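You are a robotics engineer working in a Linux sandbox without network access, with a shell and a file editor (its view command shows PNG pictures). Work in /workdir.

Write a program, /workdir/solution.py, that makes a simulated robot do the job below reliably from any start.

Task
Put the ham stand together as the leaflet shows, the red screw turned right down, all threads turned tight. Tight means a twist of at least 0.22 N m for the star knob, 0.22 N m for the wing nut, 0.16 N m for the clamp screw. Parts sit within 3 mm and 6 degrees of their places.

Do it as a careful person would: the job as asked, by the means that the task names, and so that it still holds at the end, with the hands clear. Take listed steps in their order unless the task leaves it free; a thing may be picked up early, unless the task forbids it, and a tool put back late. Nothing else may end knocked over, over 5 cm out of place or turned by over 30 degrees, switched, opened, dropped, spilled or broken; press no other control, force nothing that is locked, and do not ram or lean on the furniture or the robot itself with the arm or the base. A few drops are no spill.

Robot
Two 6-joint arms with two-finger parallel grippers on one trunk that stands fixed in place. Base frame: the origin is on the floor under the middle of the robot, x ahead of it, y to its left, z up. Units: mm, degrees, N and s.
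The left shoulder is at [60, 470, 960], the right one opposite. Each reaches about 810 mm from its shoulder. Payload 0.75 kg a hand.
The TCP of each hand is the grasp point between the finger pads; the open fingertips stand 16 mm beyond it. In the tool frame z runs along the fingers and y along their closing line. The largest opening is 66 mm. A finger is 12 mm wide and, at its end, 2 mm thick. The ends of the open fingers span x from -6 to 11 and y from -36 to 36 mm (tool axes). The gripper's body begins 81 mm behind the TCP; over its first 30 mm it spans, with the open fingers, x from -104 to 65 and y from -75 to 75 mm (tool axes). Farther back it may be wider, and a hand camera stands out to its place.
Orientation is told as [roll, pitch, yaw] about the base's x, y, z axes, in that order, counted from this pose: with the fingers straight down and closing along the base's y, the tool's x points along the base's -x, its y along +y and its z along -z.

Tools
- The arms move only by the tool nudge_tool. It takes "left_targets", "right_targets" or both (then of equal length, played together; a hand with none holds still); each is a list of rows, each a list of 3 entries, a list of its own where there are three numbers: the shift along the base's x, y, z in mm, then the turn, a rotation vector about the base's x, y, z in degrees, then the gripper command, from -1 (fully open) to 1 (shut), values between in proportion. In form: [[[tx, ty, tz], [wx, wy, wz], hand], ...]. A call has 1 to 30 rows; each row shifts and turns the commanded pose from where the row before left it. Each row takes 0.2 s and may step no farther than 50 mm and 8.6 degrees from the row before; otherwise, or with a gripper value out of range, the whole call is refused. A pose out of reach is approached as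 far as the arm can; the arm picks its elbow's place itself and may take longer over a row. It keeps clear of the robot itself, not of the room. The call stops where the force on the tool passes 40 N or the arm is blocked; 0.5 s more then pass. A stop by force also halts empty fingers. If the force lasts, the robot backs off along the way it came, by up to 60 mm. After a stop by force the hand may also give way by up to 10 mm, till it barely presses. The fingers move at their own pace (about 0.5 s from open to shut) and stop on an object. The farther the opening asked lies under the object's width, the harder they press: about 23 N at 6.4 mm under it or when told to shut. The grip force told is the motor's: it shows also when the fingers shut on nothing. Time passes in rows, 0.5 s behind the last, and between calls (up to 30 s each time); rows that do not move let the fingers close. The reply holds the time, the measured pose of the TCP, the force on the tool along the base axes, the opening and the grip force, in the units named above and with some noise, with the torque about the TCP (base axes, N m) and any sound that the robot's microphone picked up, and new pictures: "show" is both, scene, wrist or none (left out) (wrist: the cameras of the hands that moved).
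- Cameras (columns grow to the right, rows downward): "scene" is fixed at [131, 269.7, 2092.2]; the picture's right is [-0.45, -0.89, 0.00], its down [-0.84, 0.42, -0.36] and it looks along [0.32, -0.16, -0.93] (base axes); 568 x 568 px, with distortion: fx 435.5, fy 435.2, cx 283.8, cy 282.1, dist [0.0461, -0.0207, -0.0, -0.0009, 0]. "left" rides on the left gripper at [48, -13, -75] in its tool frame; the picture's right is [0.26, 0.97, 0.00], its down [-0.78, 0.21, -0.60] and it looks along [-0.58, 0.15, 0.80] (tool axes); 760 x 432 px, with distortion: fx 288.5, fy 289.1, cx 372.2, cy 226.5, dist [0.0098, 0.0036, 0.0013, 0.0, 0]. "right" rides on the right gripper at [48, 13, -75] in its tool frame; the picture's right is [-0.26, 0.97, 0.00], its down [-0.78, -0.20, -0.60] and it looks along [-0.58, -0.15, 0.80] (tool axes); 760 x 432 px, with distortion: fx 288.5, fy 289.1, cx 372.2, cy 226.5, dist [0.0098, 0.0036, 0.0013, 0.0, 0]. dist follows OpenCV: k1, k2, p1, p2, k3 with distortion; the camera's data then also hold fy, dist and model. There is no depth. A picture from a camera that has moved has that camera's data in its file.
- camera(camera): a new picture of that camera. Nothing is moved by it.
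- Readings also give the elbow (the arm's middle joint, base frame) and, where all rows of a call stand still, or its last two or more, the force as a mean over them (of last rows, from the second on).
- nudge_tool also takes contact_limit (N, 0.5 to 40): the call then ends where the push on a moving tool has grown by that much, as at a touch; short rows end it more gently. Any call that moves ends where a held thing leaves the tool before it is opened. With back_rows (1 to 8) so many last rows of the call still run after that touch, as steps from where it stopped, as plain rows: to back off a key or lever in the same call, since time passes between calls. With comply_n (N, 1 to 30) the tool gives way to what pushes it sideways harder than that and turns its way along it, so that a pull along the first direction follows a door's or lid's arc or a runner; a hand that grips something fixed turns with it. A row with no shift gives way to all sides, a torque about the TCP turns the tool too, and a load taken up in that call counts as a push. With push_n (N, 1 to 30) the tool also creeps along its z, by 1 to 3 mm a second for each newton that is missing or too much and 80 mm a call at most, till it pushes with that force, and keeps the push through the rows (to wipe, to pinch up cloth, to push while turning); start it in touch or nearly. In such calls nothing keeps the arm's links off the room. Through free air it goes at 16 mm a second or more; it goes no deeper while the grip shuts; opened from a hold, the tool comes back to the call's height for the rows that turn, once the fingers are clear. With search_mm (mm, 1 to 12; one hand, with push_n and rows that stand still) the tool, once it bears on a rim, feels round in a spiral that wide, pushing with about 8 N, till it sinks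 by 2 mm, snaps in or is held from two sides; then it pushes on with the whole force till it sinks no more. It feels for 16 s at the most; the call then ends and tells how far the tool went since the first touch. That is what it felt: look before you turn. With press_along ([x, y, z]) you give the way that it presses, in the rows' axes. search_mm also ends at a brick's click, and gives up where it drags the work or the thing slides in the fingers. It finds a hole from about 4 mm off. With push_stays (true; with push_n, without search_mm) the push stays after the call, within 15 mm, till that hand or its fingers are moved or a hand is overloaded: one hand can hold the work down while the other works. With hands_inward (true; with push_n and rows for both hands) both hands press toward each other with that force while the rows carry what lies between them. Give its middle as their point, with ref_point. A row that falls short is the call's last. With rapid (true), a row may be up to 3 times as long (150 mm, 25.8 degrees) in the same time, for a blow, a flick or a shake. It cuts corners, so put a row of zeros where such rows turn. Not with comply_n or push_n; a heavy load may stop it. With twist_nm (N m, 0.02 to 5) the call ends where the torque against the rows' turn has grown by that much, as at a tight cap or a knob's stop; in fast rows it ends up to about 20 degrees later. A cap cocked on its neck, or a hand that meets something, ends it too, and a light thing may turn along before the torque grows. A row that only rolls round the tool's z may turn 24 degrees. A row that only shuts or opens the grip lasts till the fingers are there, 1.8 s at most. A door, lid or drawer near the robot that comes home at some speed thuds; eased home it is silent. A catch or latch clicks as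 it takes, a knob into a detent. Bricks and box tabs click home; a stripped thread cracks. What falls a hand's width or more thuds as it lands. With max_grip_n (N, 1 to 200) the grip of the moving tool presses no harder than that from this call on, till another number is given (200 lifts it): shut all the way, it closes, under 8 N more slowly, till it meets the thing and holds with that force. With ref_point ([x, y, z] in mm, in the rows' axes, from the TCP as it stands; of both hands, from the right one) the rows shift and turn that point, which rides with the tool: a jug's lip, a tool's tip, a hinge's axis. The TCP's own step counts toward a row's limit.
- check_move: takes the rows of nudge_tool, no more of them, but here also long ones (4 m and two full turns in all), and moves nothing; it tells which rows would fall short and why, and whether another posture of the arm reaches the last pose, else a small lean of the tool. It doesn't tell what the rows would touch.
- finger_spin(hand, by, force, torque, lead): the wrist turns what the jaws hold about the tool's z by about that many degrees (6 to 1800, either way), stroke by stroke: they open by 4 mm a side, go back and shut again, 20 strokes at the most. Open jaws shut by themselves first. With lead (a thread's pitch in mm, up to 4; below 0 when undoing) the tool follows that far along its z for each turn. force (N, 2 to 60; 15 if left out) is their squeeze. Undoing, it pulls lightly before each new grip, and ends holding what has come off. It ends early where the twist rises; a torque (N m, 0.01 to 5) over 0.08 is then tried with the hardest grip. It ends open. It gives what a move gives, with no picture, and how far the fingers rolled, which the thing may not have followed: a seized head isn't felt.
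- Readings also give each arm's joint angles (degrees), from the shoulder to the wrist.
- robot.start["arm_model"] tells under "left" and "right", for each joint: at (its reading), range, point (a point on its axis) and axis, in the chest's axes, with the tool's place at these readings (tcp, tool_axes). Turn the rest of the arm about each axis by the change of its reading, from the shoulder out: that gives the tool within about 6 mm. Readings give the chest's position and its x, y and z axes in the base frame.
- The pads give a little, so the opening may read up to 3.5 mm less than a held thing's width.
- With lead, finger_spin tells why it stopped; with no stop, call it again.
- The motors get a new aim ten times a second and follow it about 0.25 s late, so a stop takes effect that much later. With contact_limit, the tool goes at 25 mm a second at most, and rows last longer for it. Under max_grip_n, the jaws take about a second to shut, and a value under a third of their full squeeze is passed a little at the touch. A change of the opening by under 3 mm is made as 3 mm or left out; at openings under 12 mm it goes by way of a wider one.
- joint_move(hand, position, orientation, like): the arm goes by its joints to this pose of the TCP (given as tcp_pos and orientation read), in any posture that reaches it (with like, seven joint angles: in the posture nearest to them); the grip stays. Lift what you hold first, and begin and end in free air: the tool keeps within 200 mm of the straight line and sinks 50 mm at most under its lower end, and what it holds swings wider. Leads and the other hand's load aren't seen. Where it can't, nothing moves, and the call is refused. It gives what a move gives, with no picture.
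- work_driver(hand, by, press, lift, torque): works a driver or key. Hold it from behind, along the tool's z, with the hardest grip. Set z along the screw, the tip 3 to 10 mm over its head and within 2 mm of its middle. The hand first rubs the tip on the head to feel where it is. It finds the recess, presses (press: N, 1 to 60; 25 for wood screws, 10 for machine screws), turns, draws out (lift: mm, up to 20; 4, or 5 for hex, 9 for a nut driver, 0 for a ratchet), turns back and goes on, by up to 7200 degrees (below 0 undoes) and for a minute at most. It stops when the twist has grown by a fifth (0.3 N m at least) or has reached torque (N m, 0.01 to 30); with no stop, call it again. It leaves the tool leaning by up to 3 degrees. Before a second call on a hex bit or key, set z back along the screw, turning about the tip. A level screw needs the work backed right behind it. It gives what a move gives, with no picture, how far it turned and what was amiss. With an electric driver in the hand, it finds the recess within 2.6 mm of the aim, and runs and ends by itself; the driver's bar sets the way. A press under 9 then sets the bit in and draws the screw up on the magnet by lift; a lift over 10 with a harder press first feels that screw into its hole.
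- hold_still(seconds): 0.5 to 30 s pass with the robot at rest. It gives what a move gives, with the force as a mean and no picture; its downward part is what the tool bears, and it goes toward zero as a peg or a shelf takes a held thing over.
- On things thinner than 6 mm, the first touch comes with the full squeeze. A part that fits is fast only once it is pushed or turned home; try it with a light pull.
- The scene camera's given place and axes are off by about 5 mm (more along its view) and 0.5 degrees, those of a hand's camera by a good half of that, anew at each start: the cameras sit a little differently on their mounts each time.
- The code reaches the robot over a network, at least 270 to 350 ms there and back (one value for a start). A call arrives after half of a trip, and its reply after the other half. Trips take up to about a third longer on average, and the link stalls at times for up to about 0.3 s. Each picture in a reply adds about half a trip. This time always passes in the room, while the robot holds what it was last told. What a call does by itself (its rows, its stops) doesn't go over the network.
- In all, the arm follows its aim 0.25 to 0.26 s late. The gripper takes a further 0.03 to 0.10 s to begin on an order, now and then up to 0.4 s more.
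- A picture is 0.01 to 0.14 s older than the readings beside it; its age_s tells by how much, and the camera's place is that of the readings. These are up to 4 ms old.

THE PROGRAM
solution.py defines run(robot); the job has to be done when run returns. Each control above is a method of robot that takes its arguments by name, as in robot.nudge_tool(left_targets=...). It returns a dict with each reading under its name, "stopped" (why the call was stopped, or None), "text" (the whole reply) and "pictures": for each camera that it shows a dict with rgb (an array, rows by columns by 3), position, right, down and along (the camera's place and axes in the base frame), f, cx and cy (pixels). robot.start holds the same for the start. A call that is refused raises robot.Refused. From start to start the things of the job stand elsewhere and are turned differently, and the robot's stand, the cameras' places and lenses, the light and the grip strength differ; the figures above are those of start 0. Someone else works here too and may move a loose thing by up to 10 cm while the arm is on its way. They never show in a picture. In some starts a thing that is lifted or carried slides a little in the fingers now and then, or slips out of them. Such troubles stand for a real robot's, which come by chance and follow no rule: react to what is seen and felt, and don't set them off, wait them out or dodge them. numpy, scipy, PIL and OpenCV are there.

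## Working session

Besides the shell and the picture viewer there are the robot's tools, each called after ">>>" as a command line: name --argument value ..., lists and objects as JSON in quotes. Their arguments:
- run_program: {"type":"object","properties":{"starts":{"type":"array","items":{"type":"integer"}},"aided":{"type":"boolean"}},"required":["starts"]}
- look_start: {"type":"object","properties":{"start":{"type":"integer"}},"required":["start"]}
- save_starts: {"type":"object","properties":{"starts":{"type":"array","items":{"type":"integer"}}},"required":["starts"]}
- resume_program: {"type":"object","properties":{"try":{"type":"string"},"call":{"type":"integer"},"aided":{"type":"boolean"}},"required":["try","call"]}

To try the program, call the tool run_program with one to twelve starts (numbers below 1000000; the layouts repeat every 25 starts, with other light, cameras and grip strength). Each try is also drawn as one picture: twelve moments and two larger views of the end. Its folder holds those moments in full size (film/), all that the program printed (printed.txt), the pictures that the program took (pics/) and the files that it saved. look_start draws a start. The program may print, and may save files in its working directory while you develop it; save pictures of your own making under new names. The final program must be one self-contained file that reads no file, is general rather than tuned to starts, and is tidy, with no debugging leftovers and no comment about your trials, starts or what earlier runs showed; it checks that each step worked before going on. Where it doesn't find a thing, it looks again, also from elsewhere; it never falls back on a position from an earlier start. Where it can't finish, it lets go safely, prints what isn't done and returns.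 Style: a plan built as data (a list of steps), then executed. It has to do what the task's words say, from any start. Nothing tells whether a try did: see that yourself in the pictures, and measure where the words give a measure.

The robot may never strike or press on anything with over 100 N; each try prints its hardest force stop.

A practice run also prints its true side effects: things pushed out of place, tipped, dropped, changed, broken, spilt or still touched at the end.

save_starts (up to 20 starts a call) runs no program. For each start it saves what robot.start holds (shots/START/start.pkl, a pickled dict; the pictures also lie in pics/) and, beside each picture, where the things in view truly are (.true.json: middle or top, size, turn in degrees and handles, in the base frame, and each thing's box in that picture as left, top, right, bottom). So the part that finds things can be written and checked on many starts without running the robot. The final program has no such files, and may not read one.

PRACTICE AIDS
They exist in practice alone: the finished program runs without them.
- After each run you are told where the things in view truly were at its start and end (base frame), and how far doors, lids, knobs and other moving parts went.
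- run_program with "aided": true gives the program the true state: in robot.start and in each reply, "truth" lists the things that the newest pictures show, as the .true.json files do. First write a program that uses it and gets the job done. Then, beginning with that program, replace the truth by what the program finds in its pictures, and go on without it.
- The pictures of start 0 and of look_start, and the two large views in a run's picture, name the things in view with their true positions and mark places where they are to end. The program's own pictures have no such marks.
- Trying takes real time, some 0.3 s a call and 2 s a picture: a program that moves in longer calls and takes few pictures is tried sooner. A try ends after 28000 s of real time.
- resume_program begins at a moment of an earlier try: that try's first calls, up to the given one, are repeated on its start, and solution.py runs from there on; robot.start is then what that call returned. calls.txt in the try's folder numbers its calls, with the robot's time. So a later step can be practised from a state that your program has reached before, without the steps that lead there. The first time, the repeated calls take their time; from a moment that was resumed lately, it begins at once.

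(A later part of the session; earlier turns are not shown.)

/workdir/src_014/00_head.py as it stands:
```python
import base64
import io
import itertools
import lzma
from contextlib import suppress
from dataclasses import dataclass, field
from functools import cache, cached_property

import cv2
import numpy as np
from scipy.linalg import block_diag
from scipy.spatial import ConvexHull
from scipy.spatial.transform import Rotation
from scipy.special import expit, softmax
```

```bash
cd /workdir; tail -n 8 train4.log; ls src; wc -l src/*.py; cat cfg.py; nproc; free -g
```

```text
72000 [0.5604 0.0333] [0.2878 0.0155] 17981
74000 [0.5534 0.0324] [0.2863 0.0152] 18512
76000 [0.5623 0.0331] [0.2947 0.0148] 18998
78000 [0.5619 0.0331] [0.2954 0.0155] 19391
80000 [0.5584 0.0341] [0.2985 0.016 ] 19832
82000 [0.5641 0.034 ] [0.2963 0.0152] 20281
84000 [0.5627 0.0332] [0.2914 0.0153] 20772
86000 [0.5566 0.0342] [0.2914 0.0161] 21210
00_head.py
10_geometry.py
20_shapes.py
30_arm.py
35_room.py
38_net.py
40_camera.py
55_fit.py
60_routes.py
65_grasps.py
70_bench.py
80_job.py
90_plan.py
95_run.py
99_weights.py
    15 src/00_head.py
   168 src/10_geometry.py
   126 src/20_shapes.py
   238 src/30_arm.py
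   137 src/35_room.py
    58 src/38_net.py
   200 src/40_camera.py
   181 src/55_fit.py
    60 src/60_routes.py
   311 src/65_grasps.py
   216 src/70_bench.py
   441 src/80_job.py
    51 src/90_plan.py
    14 src/95_run.py
  1500 src/99_weights.py
  3716 total
GO_ON=False; CAP=800
def STEPS(s): return range(7)
2
               total        used        free      shared  buff/cache   available
Mem:               3           0           2           0           0           2
Swap:              0           0           0
```

```bash
cd /workdir; cat src/00_head.py src/10_geometry.py src/20_shapes.py
```

```text
import base64
import io
import itertools
import lzma
from contextlib import contextmanager, suppress
from dataclasses import dataclass, field
from functools import cache, cached_property

import cv2
import numpy as np
from scipy.linalg import block_diag
from scipy.spatial import ConvexHull
from scipy.spatial.transform import Rotation
from scipy.special import expit, softmax

# ---------------------------------------------------------------------------------------------
# Geometry. Poses are 4 x 4 matrices; lengths are mm. The world frame lies on the counter under
# the middle of the stand's board, x across the board away from the robot, y along it, z up.
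# ---------------------------------------------------------------------------------------------
EX, EY, EZ = np.eye(3)
norm = np.linalg.norm


def unit(v):
    return v / np.maximum(norm(v, axis=-1, keepdims=True), 1e-12)


def turn(vector):
    """The rotation matrix of a rotation vector in degrees."""
    return cv2.Rodrigues(np.radians(np.asarray(vector, float)))[0]


def turn_vector(rotation):
    return np.degrees(Rotation.from_matrix(rotation[..., :3, :3]).as_rotvec())


def pose(position=(0, 0, 0), rotation=np.eye(3)):
    matrix = np.eye(4)
    matrix[:3, :3], matrix[:3, 3] = rotation, position
    return matrix


def spun(axis, degrees):
    return pose(rotation=turn(np.asarray(axis, float) * degrees))


def inverse(matrix):
    return pose(-matrix[:3, :3].T @ matrix[:3, 3], matrix[:3, :3].T)


def apply(matrix, points):
    return np.asarray(points, float) @ matrix[:3, :3].T + matrix[:3, 3]


def shifted(matrix, offset):
    moved = matrix.copy()
    moved[..., :3, 3] += offset
    return moved


def backed(tool, distance):
    """A tool drawn back along its fingers."""
    return shifted(tool, -distance * tool[..., :3, 2])


def about(point, vector):
    """The motion that turns the world about a point by a rotation vector."""
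    rotation = turn(vector)
    return pose(point - rotation @ point, rotation)


def blend(first, second, share):
    rotation = turn(share * turn_vector(second[:3, :3] @ first[:3, :3].T)) @ first[:3, :3]
    return pose(first[:3, 3] + share * (second[:3, 3] - first[:3, 3]), rotation)


def angle(a, b):
    return np.degrees(np.arccos(np.clip(np.sum(unit(a) * unit(b), axis=-1), -1, 1)))


def swing(a, b):
    """The shortest rotation vector that takes direction a to direction b."""
    axis = np.cross(a, b)
    if norm(axis) < 1e-9:
        axis = np.cross(a, EX if abs(a[0]) < 0.9 else EY)
    return unit(axis) * angle(a, b)


def heading(direction):
    return np.degrees(np.arctan2(direction[1], direction[0]))


def wrap(degrees, period=360):
    return (degrees + period / 2) % period - period / 2


def box(xs, ys, zs):
    return np.array(list(itertools.product(xs, ys, zs)), float)


def lathe(profile, at=(0, 0), sides=28):
    """A convex body of revolution from (radius, height) pairs."""
    a = np.arange(sides) * 2 * np.pi / sides
    grow = 2 / (1 + np.cos(np.pi / sides))
    return np.concatenate([np.c_[at[0] + grow * r * np.cos(a), at[1] + grow * r * np.sin(a), np.full(sides, z)]
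                           for r, z in profile])


def plate(outline, half):
    """A convex outline in the x-z plane, extruded to both sides along y."""
    return np.array([(x, y, z) for x, z in outline for y in (-half, half)], float)


def prism(outline, low, high):
    return np.array([(x, y, z) for x, y in outline for z in (low, high)], float)


def rounded(half_x, half_y, radius):
    a = np.radians(np.arange(0, 91, 22.5))
    return [(sx * (half_x - radius + radius * np.cos(t)), sy * (half_y - radius + radius * np.sin(t)))
            for sx in (-1, 1) for sy in (-1, 1) for t in a]


def copies(piece, count):
    return [apply(spun(EZ, 360 * k / count), piece) for k in range(count)]


def star(tip, valley, low, high):
    """A six-lobed grip."""
    edge = [(0, tip), (6, tip - 0.12 * (tip - valley)), (14, tip - 0.5 * (tip - valley)), (30, valley)]
    lobe = [(r * np.cos(np.radians(a)), s * r * np.sin(np.radians(a))) for a, r in edge for s in (-1, 1)]
    return copies(prism(lobe + [(0, 0)], low, high), 6)


def bore(x, radius, z, up, y=0.0):
    """The mouth of a round hole: its rim and the way it faces."""
    return lathe([(radius, z)], (x, y)), up * EZ


def through(xs, radius, height):
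    return [bore(x, radius, z, up) for x in xs for z, up in ((0, -1), (height, 1))]


def planes_of(piece):
    planes = ConvexHull(piece).equations
    return planes[np.unique(planes.round(5), axis=0, return_index=True)[1]]


def edges_of(piece, spacing):
    """Short stretches of a convex piece's edges: the middle, the stretch and the two faces' planes of each."""
    hull, rows = ConvexHull(piece), []
    for face, k in itertools.product(range(len(hull.simplices)), range(3)):
        other = hull.neighbors[face, k]
        if other > face and hull.equations[face, :3] @ hull.equations[other, :3] < 0.99999:
            rows += [np.r_[row, hull.equations[face], hull.equations[other]]
                     for row in stretches(*piece[np.delete(hull.simplices[face], k)], spacing)]
    return np.array(rows)


def stretches(start, stop, spacing):
    count = int(norm(stop - start) / spacing) + 1
    return [np.r_[start + (stop - start) * (k + 0.5) / count, (stop - start) / count] for k in range(count)]


def skin(pieces, spacing):
    """Points that cover the surfaces of convex pieces, their corners among them."""
    points = [np.vstack(pieces)]
    for piece in pieces:
        for a, b, c in piece[ConvexHull(piece).simplices]:
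            steps = int(2 * max(norm(b - a), norm(c - a), norm(c - b)) / spacing) + 1
            u, v = np.mgrid[:steps + 1, :steps + 1].reshape(2, -1) / steps
            points.append((a + np.outer(u, b - a) + np.outer(v, c - a))[u + v < 1.0001])
    points = np.vstack(points)
    return points[np.unique(np.floor(points / spacing), axis=0, return_index=True)[1]]


def carry(poses, points):
    """Points as each of many poses places them."""
    return np.swapaxes(poses[..., :3, :3] @ points.T + poses[..., :3, 3:], -1, -2)


def cross_matrix(vectors):
    return -np.cross(vectors[..., None, :], np.eye(3))


# ---------------------------------------------------------------------------------------------
# The kit. A part's frame has its origin in the middle of its underside and z up as it is built in.
# ---------------------------------------------------------------------------------------------
@dataclass
class Shape:
    """A union of convex pieces."""
    pieces: list
    mouths: list = field(default_factory=list)
    symmetry: int = 1       # turns about z that leave it the same; 0 for a round thing
    flips: bool = False     # whether it is the same upside down
    hollow: tuple = (0, 0)  # half the size of a cavity that is open at the top

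    def __post_init__(self):
        self.corners = np.vstack(self.pieces)
        self.planes = [planes_of(piece) for piece in self.pieces]
        self.low, self.high = self.corners.min(0), self.corners.max(0)
        self.middle = (self.low + self.high) / 2
        self.radius = norm(self.corners - self.middle, axis=1).max()

    @cached_property
    def bulk(self):
        """The middle of its volume."""
        return np.average([piece.mean(0) for piece in self.pieces], axis=0,
                          weights=[ConvexHull(piece).volume for piece in self.pieces])

    @cached_property
    def skin(self):
        points = skin(self.pieces, 4.0)
        return points[(abs(points[:, :2]) >= self.hollow).any(1) | (points[:, 2] < 2)]

    @cached_property
    def edges(self):
        return np.vstack([edges_of(piece, 1.5 + self.radius / 40) for piece in self.pieces])

    @cached_property
    def rims(self):
        """Short stretches of the mouths' rims: the middle, the stretch, the way out of the hole and the way it faces."""
        rows = [np.r_[row, unit(row[:3] - rim.mean(0)), facing] for rim, facing in self.mouths
                for a, b in zip(rim, np.roll(rim, -1, 0)) for row in stretches(a, b, 2.5)]
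        return np.reshape(rows, (-1, 12))

    def hit(self, origin, rays):
        """How far along each ray from one point the shape is met."""
        nearest = np.full(len(rays), np.inf)
        for planes in self.planes:
            slope = rays @ planes[:, :3].T
            reach = -(planes[:, :3] @ origin + planes[:, 3]) / np.where(abs(slope) < 1e-9, 1e-9, slope)
            enter, leave = np.where(slope < -1e-9, reach, 0).max(1), np.where(slope >= -1e-9, reach, np.inf).min(1)
            nearest = np.where(enter < leave, np.minimum(nearest, enter), nearest)
        return nearest

    def distance(self, points):
        """How far points lie outside the shape (below zero: inside), at least."""
        return np.min([(points @ p[:, :3].T + p[:, 3]).max(-1) for p in self.planes], axis=0)


def square_mouth(half_x, half_y, z, y=0.0):
    return np.array([(1, 1, 0), (-1, 1, 0), (-1, -1, 0), (1, -1, 0)]) * (half_x, half_y, 0) + (0.0, y, z), EZ


WING = [(6, 1), (11.4, 1.7), (18.3, 8.5), (20, 15), (18, 19), (13, 19.6), (7.2, 10)]
PARTS = {
    'ring': Shape([lathe([(19, 0), (19, 10)])], through([0], 4.6, 10), 0, True),
    'column': Shape([lathe([(15, 0), (15, 12), (12, 14.5)]),
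                     lathe([(12, 14.5), (13.6, 22), (15, 30), (14.4, 40), (12.9, 52), (12.5, 65)]),
                     lathe([(12.5, 65), (15, 68), (15, 80)])], through([0], 4.6, 80), 0),
    'sleeve': Shape([lathe([(9, 0), (9, 30)])], through([0], 4.6, 30), 0, True),
    'yoke': Shape(copies(plate([(64, 0), (64, 28), (32, 28), (9, 11), (9, 0)], 13), 2)
                  + [box((-9, 9), (-13, 13), (0, 11))], through([-48, 48], 4.8, 28), 2),
    'bar': Shape([box((-64, 64), (-13, 13), (0, 12))],
                 through([-48, 48], 4.8, 12) + through([0], 4.3, 12), 2, True),
    'knob': Shape([lathe([(9, 0), (9, 16.3)])] + star(17, 13.2, 16.3, 27), [bore(0, 4.3, 0, -1)], 6),
    'screw': Shape([lathe([(3.1, 0), (3.9, 0.8), (3.9, 24.5)]), lathe([(8, 24.5), (8, 32.8)])]
                   + star(15, 11.2, 32.8, 43.1), [], 6),
    'foot': Shape([box((-60, 60), (-22, 22), (0, 8)), box((-12, 12), (-12, 12), (8, 28))],
                  through([-44, 44], 4.8, 8) + [square_mouth(6.5, 6.5, 28)], 2),
    'nut': Shape([lathe([(8, 0), (8, 10)])] + copies(plate(WING, 1.4), 2), through([0], 4.2, 10), 2),
    'cradle': Shape([box((-6, 6), (-6, 6), (0, 25))]
                    + copies(plate([(0, 24), (50, 51), (48, 55), (0, 30)], 18.5), 2), [], 2),
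    'dish': Shape([np.vstack([prism(rounded(55, 28, 7), 4, 18), prism(rounded(52, 25, 6), 0, 0)])], [], 2, hollow=(52.5, 25.5)),
    'pin': Shape([lathe([(5, 0), (6, 1), (6, 59), (5, 60)])], [], 0, True),
}

# The ways a part may be found lying, as the direction in its frame that points up.
UP, DOWN, SIDE = (0, 0, 1), (0, 0, -1), (0, 1, 0)
LIES = {'ring': [UP, SIDE], 'column': [UP, DOWN, SIDE], 'sleeve': [UP, SIDE], 'yoke': [UP, DOWN, SIDE],
        'bar': [UP, SIDE], 'knob': [UP, DOWN, SIDE], 'screw': [UP, DOWN, SIDE, (1, 1, 0)], 'foot': [UP, DOWN, SIDE, (1, 0, -4)],
        'nut': [UP, DOWN, SIDE, (1, 1.7, 0), (-1, 1.7, 0)], 'cradle': [UP, DOWN, SIDE, (-1.1, 0, 1)],
        'dish': [UP], 'pin': [UP, SIDE]}


def attitudes(kind, ups, step):
    """The distinct rotations, so many degrees apart, in which one of these directions of a part points up."""
    found, symmetry = [], PARTS[kind].symmetry
    for up in unit(np.array(ups, float)):
        period = 360 if abs(up[2]) < 1 else 360 / symmetry if symmetry else step
        found += [turn(yaw * EZ) @ turn(swing(up, EZ)) for yaw in np.arange(0, period, step)]
    return found


MAT_TOP, DECK = 8.0, 33.0
ROD_Y, ROD_X, ROD_TOP = 155.0, 48.0, 205.5
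STUD_Y, STUD_X, STUD_TOP = -145.0, 44.0, 53.0
PIN_Y, PIN_X = -62.0, 55.0
RECESS_Y = 34.8
BOARD = Shape([box((-75, 75), (-200, 200), (MAT_TOP, DECK))],
              [bore(x, 6.6, DECK, 1, PIN_Y) for x in (-PIN_X, PIN_X)] + [square_mouth(29, 56, DECK, RECESS_Y)])
RODS, STUDS = ([lathe([(4, DECK), (4, top - 0.8), (3.2, top)], (side * x, y), 20) for side in (-1, 1)]
               for x, y, top in ((ROD_X, ROD_Y, ROD_TOP), (STUD_X, STUD_Y, STUD_TOP)))
POSTS = Shape(RODS + STUDS)
LEAFLET = Shape([plate([(-96.5, 0), (-95.5, 0), (53, 260), (52, 260)], 210)])     # its printed face
LEAFLET_STAND = plate([(-98, 0), (98, 0), (52, 266)], 212)

# One finger of a shut gripper, and the rest of the hand, in the tool's frame.
FINGER = [np.vstack([box((-2, 8.5), (0, 2), (16,)), box((-24, 21), (5, 27), (-45,))]),
          np.vstack([plate([(15 + 14 * np.cos(a), -53 + 14 * np.sin(a)) for a in np.radians(range(-30, 111, 20))], 10)
                     + (0, 15.5, 0), box((-35, 17), (6, 25), (-74,)), box((-30,), (5, 27), (-45,))])]
HAND_BODY = [box((-30, 22), (-75, 75), (-108, -76)), box((22, 65), (-24, 24), (-108, -73)),
             box((-125, -57), (-21, 21), (-145, -90)), box((-57, 12), (-21, 21), (-140, -108)),
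             lathe([(36, -137), (36, -215)], sides=12)]


def fingers(opening):
    return [(piece + (0, opening / 2, 0)) * (1, side, 1) for side in (-1, 1) for piece in FINGER]
```

```bash
cd /workdir; cat src/30_arm.py src/35_room.py
```

```text
# ---------------------------------------------------------------------------------------------
# The arms. Joint angles are degrees, poses here are told from the shoulder.
# ---------------------------------------------------------------------------------------------
ELBOW_OUT, UPPER_ARM, FOREARM, HAND = 60.0, 300.0, 300.0, 199.8
SHOULDERS = {'left': np.array([60.0, 470.0, 960.0]), 'right': np.array([60.0, -470.0, 960.0])}
JOINT_LOW = np.array([-170, -95, 24, -165, 12, -168.0])
JOINT_HIGH = np.array([170, 67, 160, 165, 123, 168.0])
FINGERS_DOWN = np.diag([-1.0, 1.0, -1.0])
WIDEST = 66.0
COUNTER = 900.0


class Trouble(Exception):
    """Something did not come out as it should."""


class Stopped(Trouble):
    """The robot ended a move early."""

    @property
    def is_slip(self):
        return 'left the tool' in str(self)


class NoWay(Trouble):
    """Something stands between the arm and its goal."""


class Lost(Trouble):
    """A part is not where it was thought to be."""


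class GiveUp(Exception):
    """Further tries are of no use."""


def hinge(axis, degrees):
    """Rotation matrices about the base's y (axis 1) or z (axis 2) for an array of angles."""
    c, s = np.cos(np.radians(degrees)), np.sin(np.radians(degrees))
    i, j = (axis + 1) % 3, (axis + 2) % 3
    matrix = np.zeros(np.shape(degrees) + (3, 3))
    matrix[..., axis, axis], matrix[..., i, i], matrix[..., j, j] = 1, c, c
    matrix[..., i, j], matrix[..., j, i] = -s, s
    return matrix


def links(joints):
    """The elbow's and the wrist's place and the tool's rotation."""
    q = np.moveaxis(np.asarray(joints, float), -1, 0)
    upper = hinge(2, q[0]) @ hinge(1, q[1])
    fore = upper @ hinge(1, q[2])
    elbow = upper @ np.array([ELBOW_OUT, 0, UPPER_ARM])
    return elbow, elbow + FOREARM * fore[..., 2], fore @ hinge(2, q[3]) @ hinge(1, q[4]) @ hinge(2, q[5])


def forward(joints):
    _, wrist, rotation = links(joints)
    tool = np.zeros(wrist.shape[:-1] + (4, 4))
    tool[..., :3, :3], tool[..., :3, 3], tool[..., 3, 3] = rotation, wrist + HAND * rotation[..., 2], 1
    return tool


def backward(tool):
    """The joint angles for tool poses, elbow up; out of reach, the elbow's angle is below its range."""
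    wrist = tool[..., :3, 3] - HAND * tool[..., :3, 2]
    upper, lead = np.hypot(ELBOW_OUT, UPPER_ARM), np.arctan2(ELBOW_OUT, UPPER_ARM)
    bend = np.arccos(np.clip((np.sum(wrist ** 2, -1) - upper ** 2 - FOREARM ** 2) / (2 * upper * FOREARM), -1, 1))
    waist = np.degrees(np.arctan2(wrist[..., 1], wrist[..., 0]))
    shoulder = np.degrees(np.arctan2(np.hypot(wrist[..., 0], wrist[..., 1]), wrist[..., 2]) - lead
                          - np.arctan2(FOREARM * np.sin(bend), upper + FOREARM * np.cos(bend)))
    elbow = np.degrees(bend + lead)
    w = np.swapaxes(hinge(2, waist) @ hinge(1, shoulder + elbow), -1, -2) @ tool[..., :3, :3]
    hand = np.degrees([np.arctan2(w[..., 1, 2], w[..., 0, 2]), np.arccos(np.clip(w[..., 2, 2], -1, 1)),
                       np.arctan2(w[..., 2, 1], -w[..., 2, 0])])
    return np.stack([waist, shoulder, elbow, *hand], -1)


def leeway(joints):
    """How many degrees the joint that is nearest to the end of its working range has left."""
    return np.minimum(joints - JOINT_LOW, JOINT_HIGH - joints).min(-1)


def strain(joints):
    """How bad postures are: near the end of a joint's range, and stretched out, where the arm is least steady."""
    spare = np.stack([leeway(joints) / 4, (joints[..., 2] - JOINT_LOW[2]) / 12])
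    return np.where(spare[0] > 0, 2.5 * np.exp(-abs(spare)).sum(0), np.inf)


def aim(bearing, tilt, roll=0.0):
    """The tool's rotation with the fingers leaning out of the vertical toward a bearing."""
    return hinge(2, bearing) @ hinge(1, -np.asarray(tilt)) @ FINGERS_DOWN @ hinge(2, -np.asarray(roll))


def droop(joints):
    """How far the soft joints give way to the arm's weight, and the friction that holds each back."""
    elbow, wrist, rotation = links(joints)
    q = np.moveaxis(np.asarray(joints, float), -1, 0)
    hand, fore = wrist + HAND / 2 * rotation[..., 2], (elbow + wrist) / 2
    upper = 0.4 * elbow + 0.7 * fore + 0.9 * hand
    lower = 0.7 * fore + 0.9 * hand - 1.6 * elbow
    outward = hinge(2, q[0])[..., 0]
    shoulder, bend, none = np.sum(upper * outward, -1) / 102, np.sum(lower * outward, -1) / 102, 0 * q[0]
    pitch_axis = (hinge(2, q[0]) @ hinge(1, q[1] + q[2]) @ hinge(2, q[3]))[..., 1]
    load = np.cross(hand - wrist, -EZ) * 0.9 / 102
    sag = [none, 0.16 * shoulder, 0.17 * bend, 0.8 * np.sum(load * unit(wrist - elbow), -1),
           0.3 * np.sum(load * pitch_axis, -1), none]
    friction = [none + 0.28, 0.15 + 0.06 * abs(shoulder), none + 0.45, none + 0.13, none + 0.11, none + 0.22]
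    return np.stack(sag, -1), np.stack(friction, -1)


class Arm:
    """One arm: its readings, its calibration and the rows that move it."""

    def __init__(self, robot, side):
        self.robot, self.side = robot, side
        self.read(robot.start)
        self.base = pose(SHOULDERS[side])       # the shoulder in the world
        self.offsets = np.zeros(6)              # true joint angles less their readings
        self.given_mount = inverse(forward(self.joints)) @ self.camera_pose(robot.start['pictures'][side])
        self.mount = self.given_mount           # the camera in the tool's frame
        self.way = np.zeros(6)                  # the way that each joint has last moved
        self.aimed = self.joints - 0.75 * droop(self.joints)[0]
        self.width = self.opening
        self.hand = 1 if side == 'left' else -1
        self.parked = backward(pose([190, 0, 200], aim(0, 0))) + 60 * self.hand * np.eye(6)[0]

    def read(self, reply):
        side = self.side
        rotation = Rotation.from_euler('xyz', reply[side + '_orientation'], degrees=True).as_matrix()
        self.joints = backward(pose(reply[side + '_tcp_pos'] - SHOULDERS[side], rotation @ FINGERS_DOWN))
        self.opening = reply[side + '_opening']
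        self.force, self.torque = np.array(reply[side + '_ft_force']), np.array(reply[side + '_wrist_torque'])

    def camera_pose(self, picture):
        return shifted(picture_pose(picture), -SHOULDERS[self.side])

    def place(self, joints):
        """Where the tool truly is at these readings."""
        return self.base @ forward(joints + self.offsets)

    def solve(self, tool):
        return backward(inverse(self.base) @ tool) - self.offsets

    @property
    def tool(self):
        return self.place(self.joints)

    def send(self, aims, wait=False, **options):
        """Commands joint angles as rows, after waiting for the fingers if told so."""
        last, grip = forward(self.aimed), float(np.clip(1 - 2 * self.width / WIDEST, -1, 1))
        rows = [[[0, 0, 0], [0, 0, 0], grip]] * wait
        for joints in aims:
            goal = forward(joints)
            shift, spin = goal[:3, 3] - last[:3, 3], turn_vector(goal[:3, :3] @ last[:3, :3].T)
            count = int(max(norm(shift) / 49, norm(spin) / 8.5)) + 1
            rows += [[(shift / count).tolist(), (spin / count).tolist(), grip]] * count
            last, self.aimed = goal, joints
        for first in range(0, len(rows), 30):
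            reply = self.robot.nudge_tool(**{self.side + '_targets': rows[first:first + 30]}, **options)
            self.read(reply)
            if reply['stopped']:
                self.way[:] = 0
                self.anchor()
                raise Stopped(reply['stopped'])

    def anchor(self):
        """In free air: takes the readings as the result of what was last commanded."""
        sag, friction = droop(self.joints)
        self.aimed = self.joints - sag + friction * self.way

    def follow(self, path, free=True, **options):
        """Goes along joint angles, leading each joint by its sag and its friction."""
        path, reached, ways = np.asarray(path), self.joints.copy(), []
        for joints in path:
            moves = abs(joints - reached) > 0.08
            self.way[moves], reached[moves] = np.sign(joints - reached)[moves], joints[moves]
            ways.append(self.way.copy())
        sag, friction = droop(path)
        self.send(path - sag + friction * ways, **options)
        if free:
            self.anchor()

    def travel(self, stops):
        """Goes by the joints through some postures, easing off at the end."""
        path = [self.joints]
        for stop in stops:
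            start = path[-1]
            count = int(max(norm((forward(stop) - forward(start))[:3, 3]) / 40, norm(stop - start) / 11)) + 1
            path += [start + (stop - start) * k / count for k in range(1, count + 1)]
        ending = [path[-2] + (path[-1] - path[-2]) * share for share in (0.6, 0.9, 1.0)]
        self.follow(path[1:-1] + ending)

    def slide(self, goal, pace=12.0, **options):
        """Moves the tool straight to a pose, so many mm a row."""
        start = self.tool
        spin = norm(turn_vector(goal[:3, :3] @ start[:3, :3].T))
        count = int(max(norm(goal[:3, 3] - start[:3, 3]) / pace, spin / 6)) + 1
        shares = np.r_[np.arange(1, count), count - 0.3, count] / count
        self.follow(self.solve(np.array([blend(start, goal, share) for share in shares])), **options)

    def fix(self, joints, points, goals, weights, first=3):
        """Joint angles, changed from the wrist or the elbow on, that bring some points of the tool nearest to their goals."""
        movable = np.eye(6)[first:]
        placed = carry(self.place(joints + np.r_[np.zeros((1, 6)), 0.1 * movable]), points) @ weights
        slope = (placed[1:] - placed[0]).reshape(len(movable), -1) / 0.1
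        step = np.linalg.solve(slope @ slope.T + 0.1 * np.eye(len(movable)), slope @ (goals @ weights - placed[0]).ravel())
        return joints + step @ movable

    def trim(self, goal, points, weights, tolerance):
        """Makes up for what friction has left undone, with the finest joints that can; tells what is left."""
        goals = apply(goal, points)

        def miss(joints):
            return norm((apply(self.place(joints), points) - goals) @ weights, axis=1).max()

        for coarse in (True, True, True, True, False, False, False):
            wrist, elbow = (self.fix(self.joints, points, goals, weights, first) for first in (3, 2))
            fine = [joints for joints in (wrist, elbow) if miss(joints) < tolerance and abs(joints - self.joints).max() < 3]
            if miss(self.joints) > tolerance and (coarse or miss(self.joints) > miss(wrist) + tolerance / 2):
                self.follow([(*fine, self.solve(goal))[0] if coarse else wrist])
        return miss(self.joints)

    def relax(self):
        """Takes the push off what the hand touches."""
        self.way[:] = 0
        self.follow([self.joints], free=False)

    def grip(self, width):
        self.width = width
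        self.send([], wait=True)

    def look(self, held_width=0.0):
        """A view from the hand; a held thing spreads the fingers a little more than they read."""
        picture = self.robot.camera(camera=self.side)['pictures'][self.side]
        joints = backward(self.camera_pose(picture) @ inverse(self.given_mount))
        return View(picture, self, joints, np.clip(held_width - 0.5, self.opening, self.opening + 4))


# ---------------------------------------------------------------------------------------------
# What stands in the way.
# ---------------------------------------------------------------------------------------------
MAT = box((-110, 110), (-550, 550), (0, MAT_TOP))
WORKPLACE = [box((-134, 460), (-880, 880), (-30, 0)), MAT]
FITTINGS = ([lathe([(4.5, 0), (4.5, 19)], (70, y)) for y in (270, 340, 410, 470)]
            + [box((-22, 25), (y - 5, y + 5), (0, 16)) for y in (495, 445, -285, -335)]
            + [box((53, 87), (-414, -251), (0, 33)), box((54, 86), (-501, -469), (0, 25))]
            + [box((-86, -75), (y - 15, y + 15), (0, 25)) for y in (-115, 115)]
            + [box((-15, 15), (y - 5.5, y + 5.5), (0, 25)) for y in (-205.5, 205.5)])
CLUTTER = [box((395, 460), (-880, 880), (0, 330)), box((320, 400), (90, 880), (0, 330)),
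           box((-130, 110), (600, 880), (0, 4)), box((-80, 60), (615, 880), (0, 35)), box((170, 330), (715, 880), (0, 35)),
           box((158, 330), (454, 690), (0, 16)), box((198, 330), (480, 660), (0, 55)), box((186, 330), (260, 434), (0, 16)),
           box((155, 262), (133, 206), (0, 33)), box((160, 400), (-880, -685), (0, 25)), lathe([(72, 0), (72, 73)], (27, -690)),
           prism([(222, -530), (240, -680), (400, -680), (400, -505)], 0, 200)]
FURNITURE = Shape([MAT] + FITTINGS[4:10])
FINGER_SKIN = np.vstack([skin([np.vstack([FINGER[0][:4], (FINGER[0][:4] + FINGER[0][4:]) / 2])], 3.0),
                         skin(FINGER, 7.0)])
BODY_SKIN = skin(HAND_BODY, 11.0)
BODY_MARGIN = 5.0


def finger_skin(opening):
    return np.vstack([(FINGER_SKIN + (0, opening / 2, 0)) * (1, side, 1) for side in (-1, 1)])


class Relief:
    """Solids as seen from above: the height of what stands on each square millimetre."""
    CORNER, SIZE = np.array([-260, -880]), np.array([720, 1760])
    REACHES = (0, 1, 2, 4, 7, 12, 20)
    LINK_RADIUS = 42

    def __init__(self, solids, ground=None):
        top = np.full(self.SIZE, -400, np.float32) if ground is None else ground.top.copy()
        for solid in solids:
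            self.stamp(top, solid)
        self.top, self.spread = top, None

    def stamp(self, top, solid):
        low = np.clip(np.floor(solid.min(0)[:2]) - self.CORNER, 0, self.SIZE).astype(int)
        high = np.clip(np.ceil(solid.max(0)[:2]) + 1 - self.CORNER, 0, self.SIZE).astype(int)
        x, y = np.ogrid[low[0]:high[0], low[1]:high[1]]
        roof, floor = np.inf, -np.inf
        for a, b, c, d in planes_of(solid):
            height = -(a * (x + self.CORNER[0]) + b * (y + self.CORNER[1]) + d - 0.3) / (c if abs(c) > 1e-6 else 1e-6)
            roof, floor = (np.minimum(roof, height), floor) if c > -1e-6 else (roof, np.maximum(floor, height))
        patch = top[low[0]:high[0], low[1]:high[1]]
        np.maximum(patch, np.where(roof >= floor, roof - 0.3, -400), out=patch)

    def levels(self):
        """The relief, widened by each of the reaches and by the radius of the arm's links."""
        if self.spread is None:
            level, self.spread = np.round(self.top * 10).astype(np.int16), []
            for reach in range(self.REACHES[-1] + 1):
                if reach in self.REACHES:
                    self.spread.append(level.ravel())
                level = cv2.dilate(level, cv2.getStructuringElement((cv2.MORPH_CROSS, cv2.MORPH_RECT)[reach % 2], (3, 3)))
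            side = 2 * (self.LINK_RADIUS - self.REACHES[-1]) - 9
            self.spread.append(cv2.dilate(level, np.ones((side, side), np.uint8)).ravel())
        return self.spread

    def cells(self, points):
        x = np.clip((points[..., 0] + (0.5 - self.CORNER[0])).astype(np.int32), 0, self.SIZE[0] - 1)
        y = np.clip((points[..., 1] + (0.5 - self.CORNER[1])).astype(np.int32), 0, self.SIZE[1] - 1)
        return x * self.SIZE[1] + y

    def height(self, points, reach=0):
        return self.levels()[self.REACHES.index(reach)][self.cells(np.asarray(points))] / 10

    def clearance(self, poses, points):
        """The room, up to 20 mm, that is left round some points in each of many poses (below zero: they touch)."""
        levels, rooms = self.levels(), []
        for some in np.array_split(np.float32(poses), len(poses) // 100 + 1):
            placed = carry(some, np.float32(points))
            cells, z = self.cells(placed), 10 * placed[..., 2]
            room = np.full(z.shape, float(self.REACHES[-1]), np.float32)
            near = z < levels[-2][cells] + 10 * self.REACHES[-1]
            cells, z = cells[near], z[near]
            gaps = [reach ** 2 + (np.maximum(z - level[cells], 0) / 10) ** 2 for reach, level in zip(self.REACHES, levels[1:-1])]
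            room[near] = np.minimum(np.sqrt(np.min(gaps, axis=0)), (z - levels[0][cells]) / 10)
            rooms.append(room.min(-1))
        return np.concatenate(rooms)

    def room_for(self, arm, joints, points=None):
        """The clearance of an arm in each of some postures, with these points (tool frame) beside its body."""
        tools = arm.place(joints)
        elbow, wrist, _ = links(joints + arm.offsets)
        line = apply(arm.base, elbow[:, None] + (wrist - elbow)[:, None] * np.linspace(0, 1, 12)[:, None])
        room = np.minimum((line[..., 2] - self.levels()[-1][self.cells(line)] / 10).min(-1) - self.LINK_RADIUS,
                          self.clearance(tools, BODY_SKIN) - BODY_MARGIN)
        return room if points is None else np.minimum(room, self.clearance(tools, points))


@cache
def ground():
    return Relief(WORKPLACE + BOARD.pieces)


@cache
def furnishings():
    return Relief(FITTINGS + CLUTTER)


class Room:
    """The ground, which the fingertips may come close to, and the things on it, which they should not."""

    def __init__(self, solids, shunned=()):
        self.things, self.shunned = Relief(solids, furnishings()), shunned      # tool poses that have brought no luck
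        self.whole = Relief([], ground())
        np.maximum(self.whole.top, self.things.top, out=self.whole.top)

    def risk(self, arm, tools, opening):
        """How bad each of these tool poses is: infinite if out of reach or in touch with something."""
        joints, points = arm.solve(tools), finger_skin(opening)
        risk = strain(joints)
        for other in self.shunned:
            risk += 4 * np.exp(-np.sum(((tools - other) / (0.45, 0.45, 0.45, 15)) ** 2, axis=(1, 2)))
        for measure, least, weight, fade in ((lambda some: ground().clearance(tools[some], points), 0.8, 3, 1.5),
                                             (lambda some: self.whole.room_for(arm, joints[some]), 0, 5, 3),
                                             (lambda some: self.things.clearance(tools[some], points), 0.8, 10, 2.5)):
            some = np.isfinite(risk)
            if some.any():
                room = measure(some)
                risk[some] += np.where(room > least, weight * np.exp(-abs(room) / fade), np.inf)
        return risk

    def risk_along(self, arm, stages, opening):
        """The worst risk that each of some tools meets in going through stages."""
        risk = np.zeros(len(stages[0]))
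        for tools in stages:
            risk[leeway(arm.solve(tools)) <= 0] = np.inf
        for tools in stages:
            some = np.isfinite(risk)
            risk[some] = np.maximum(risk[some], self.risk(arm, tools[some], opening))
        return risk
```

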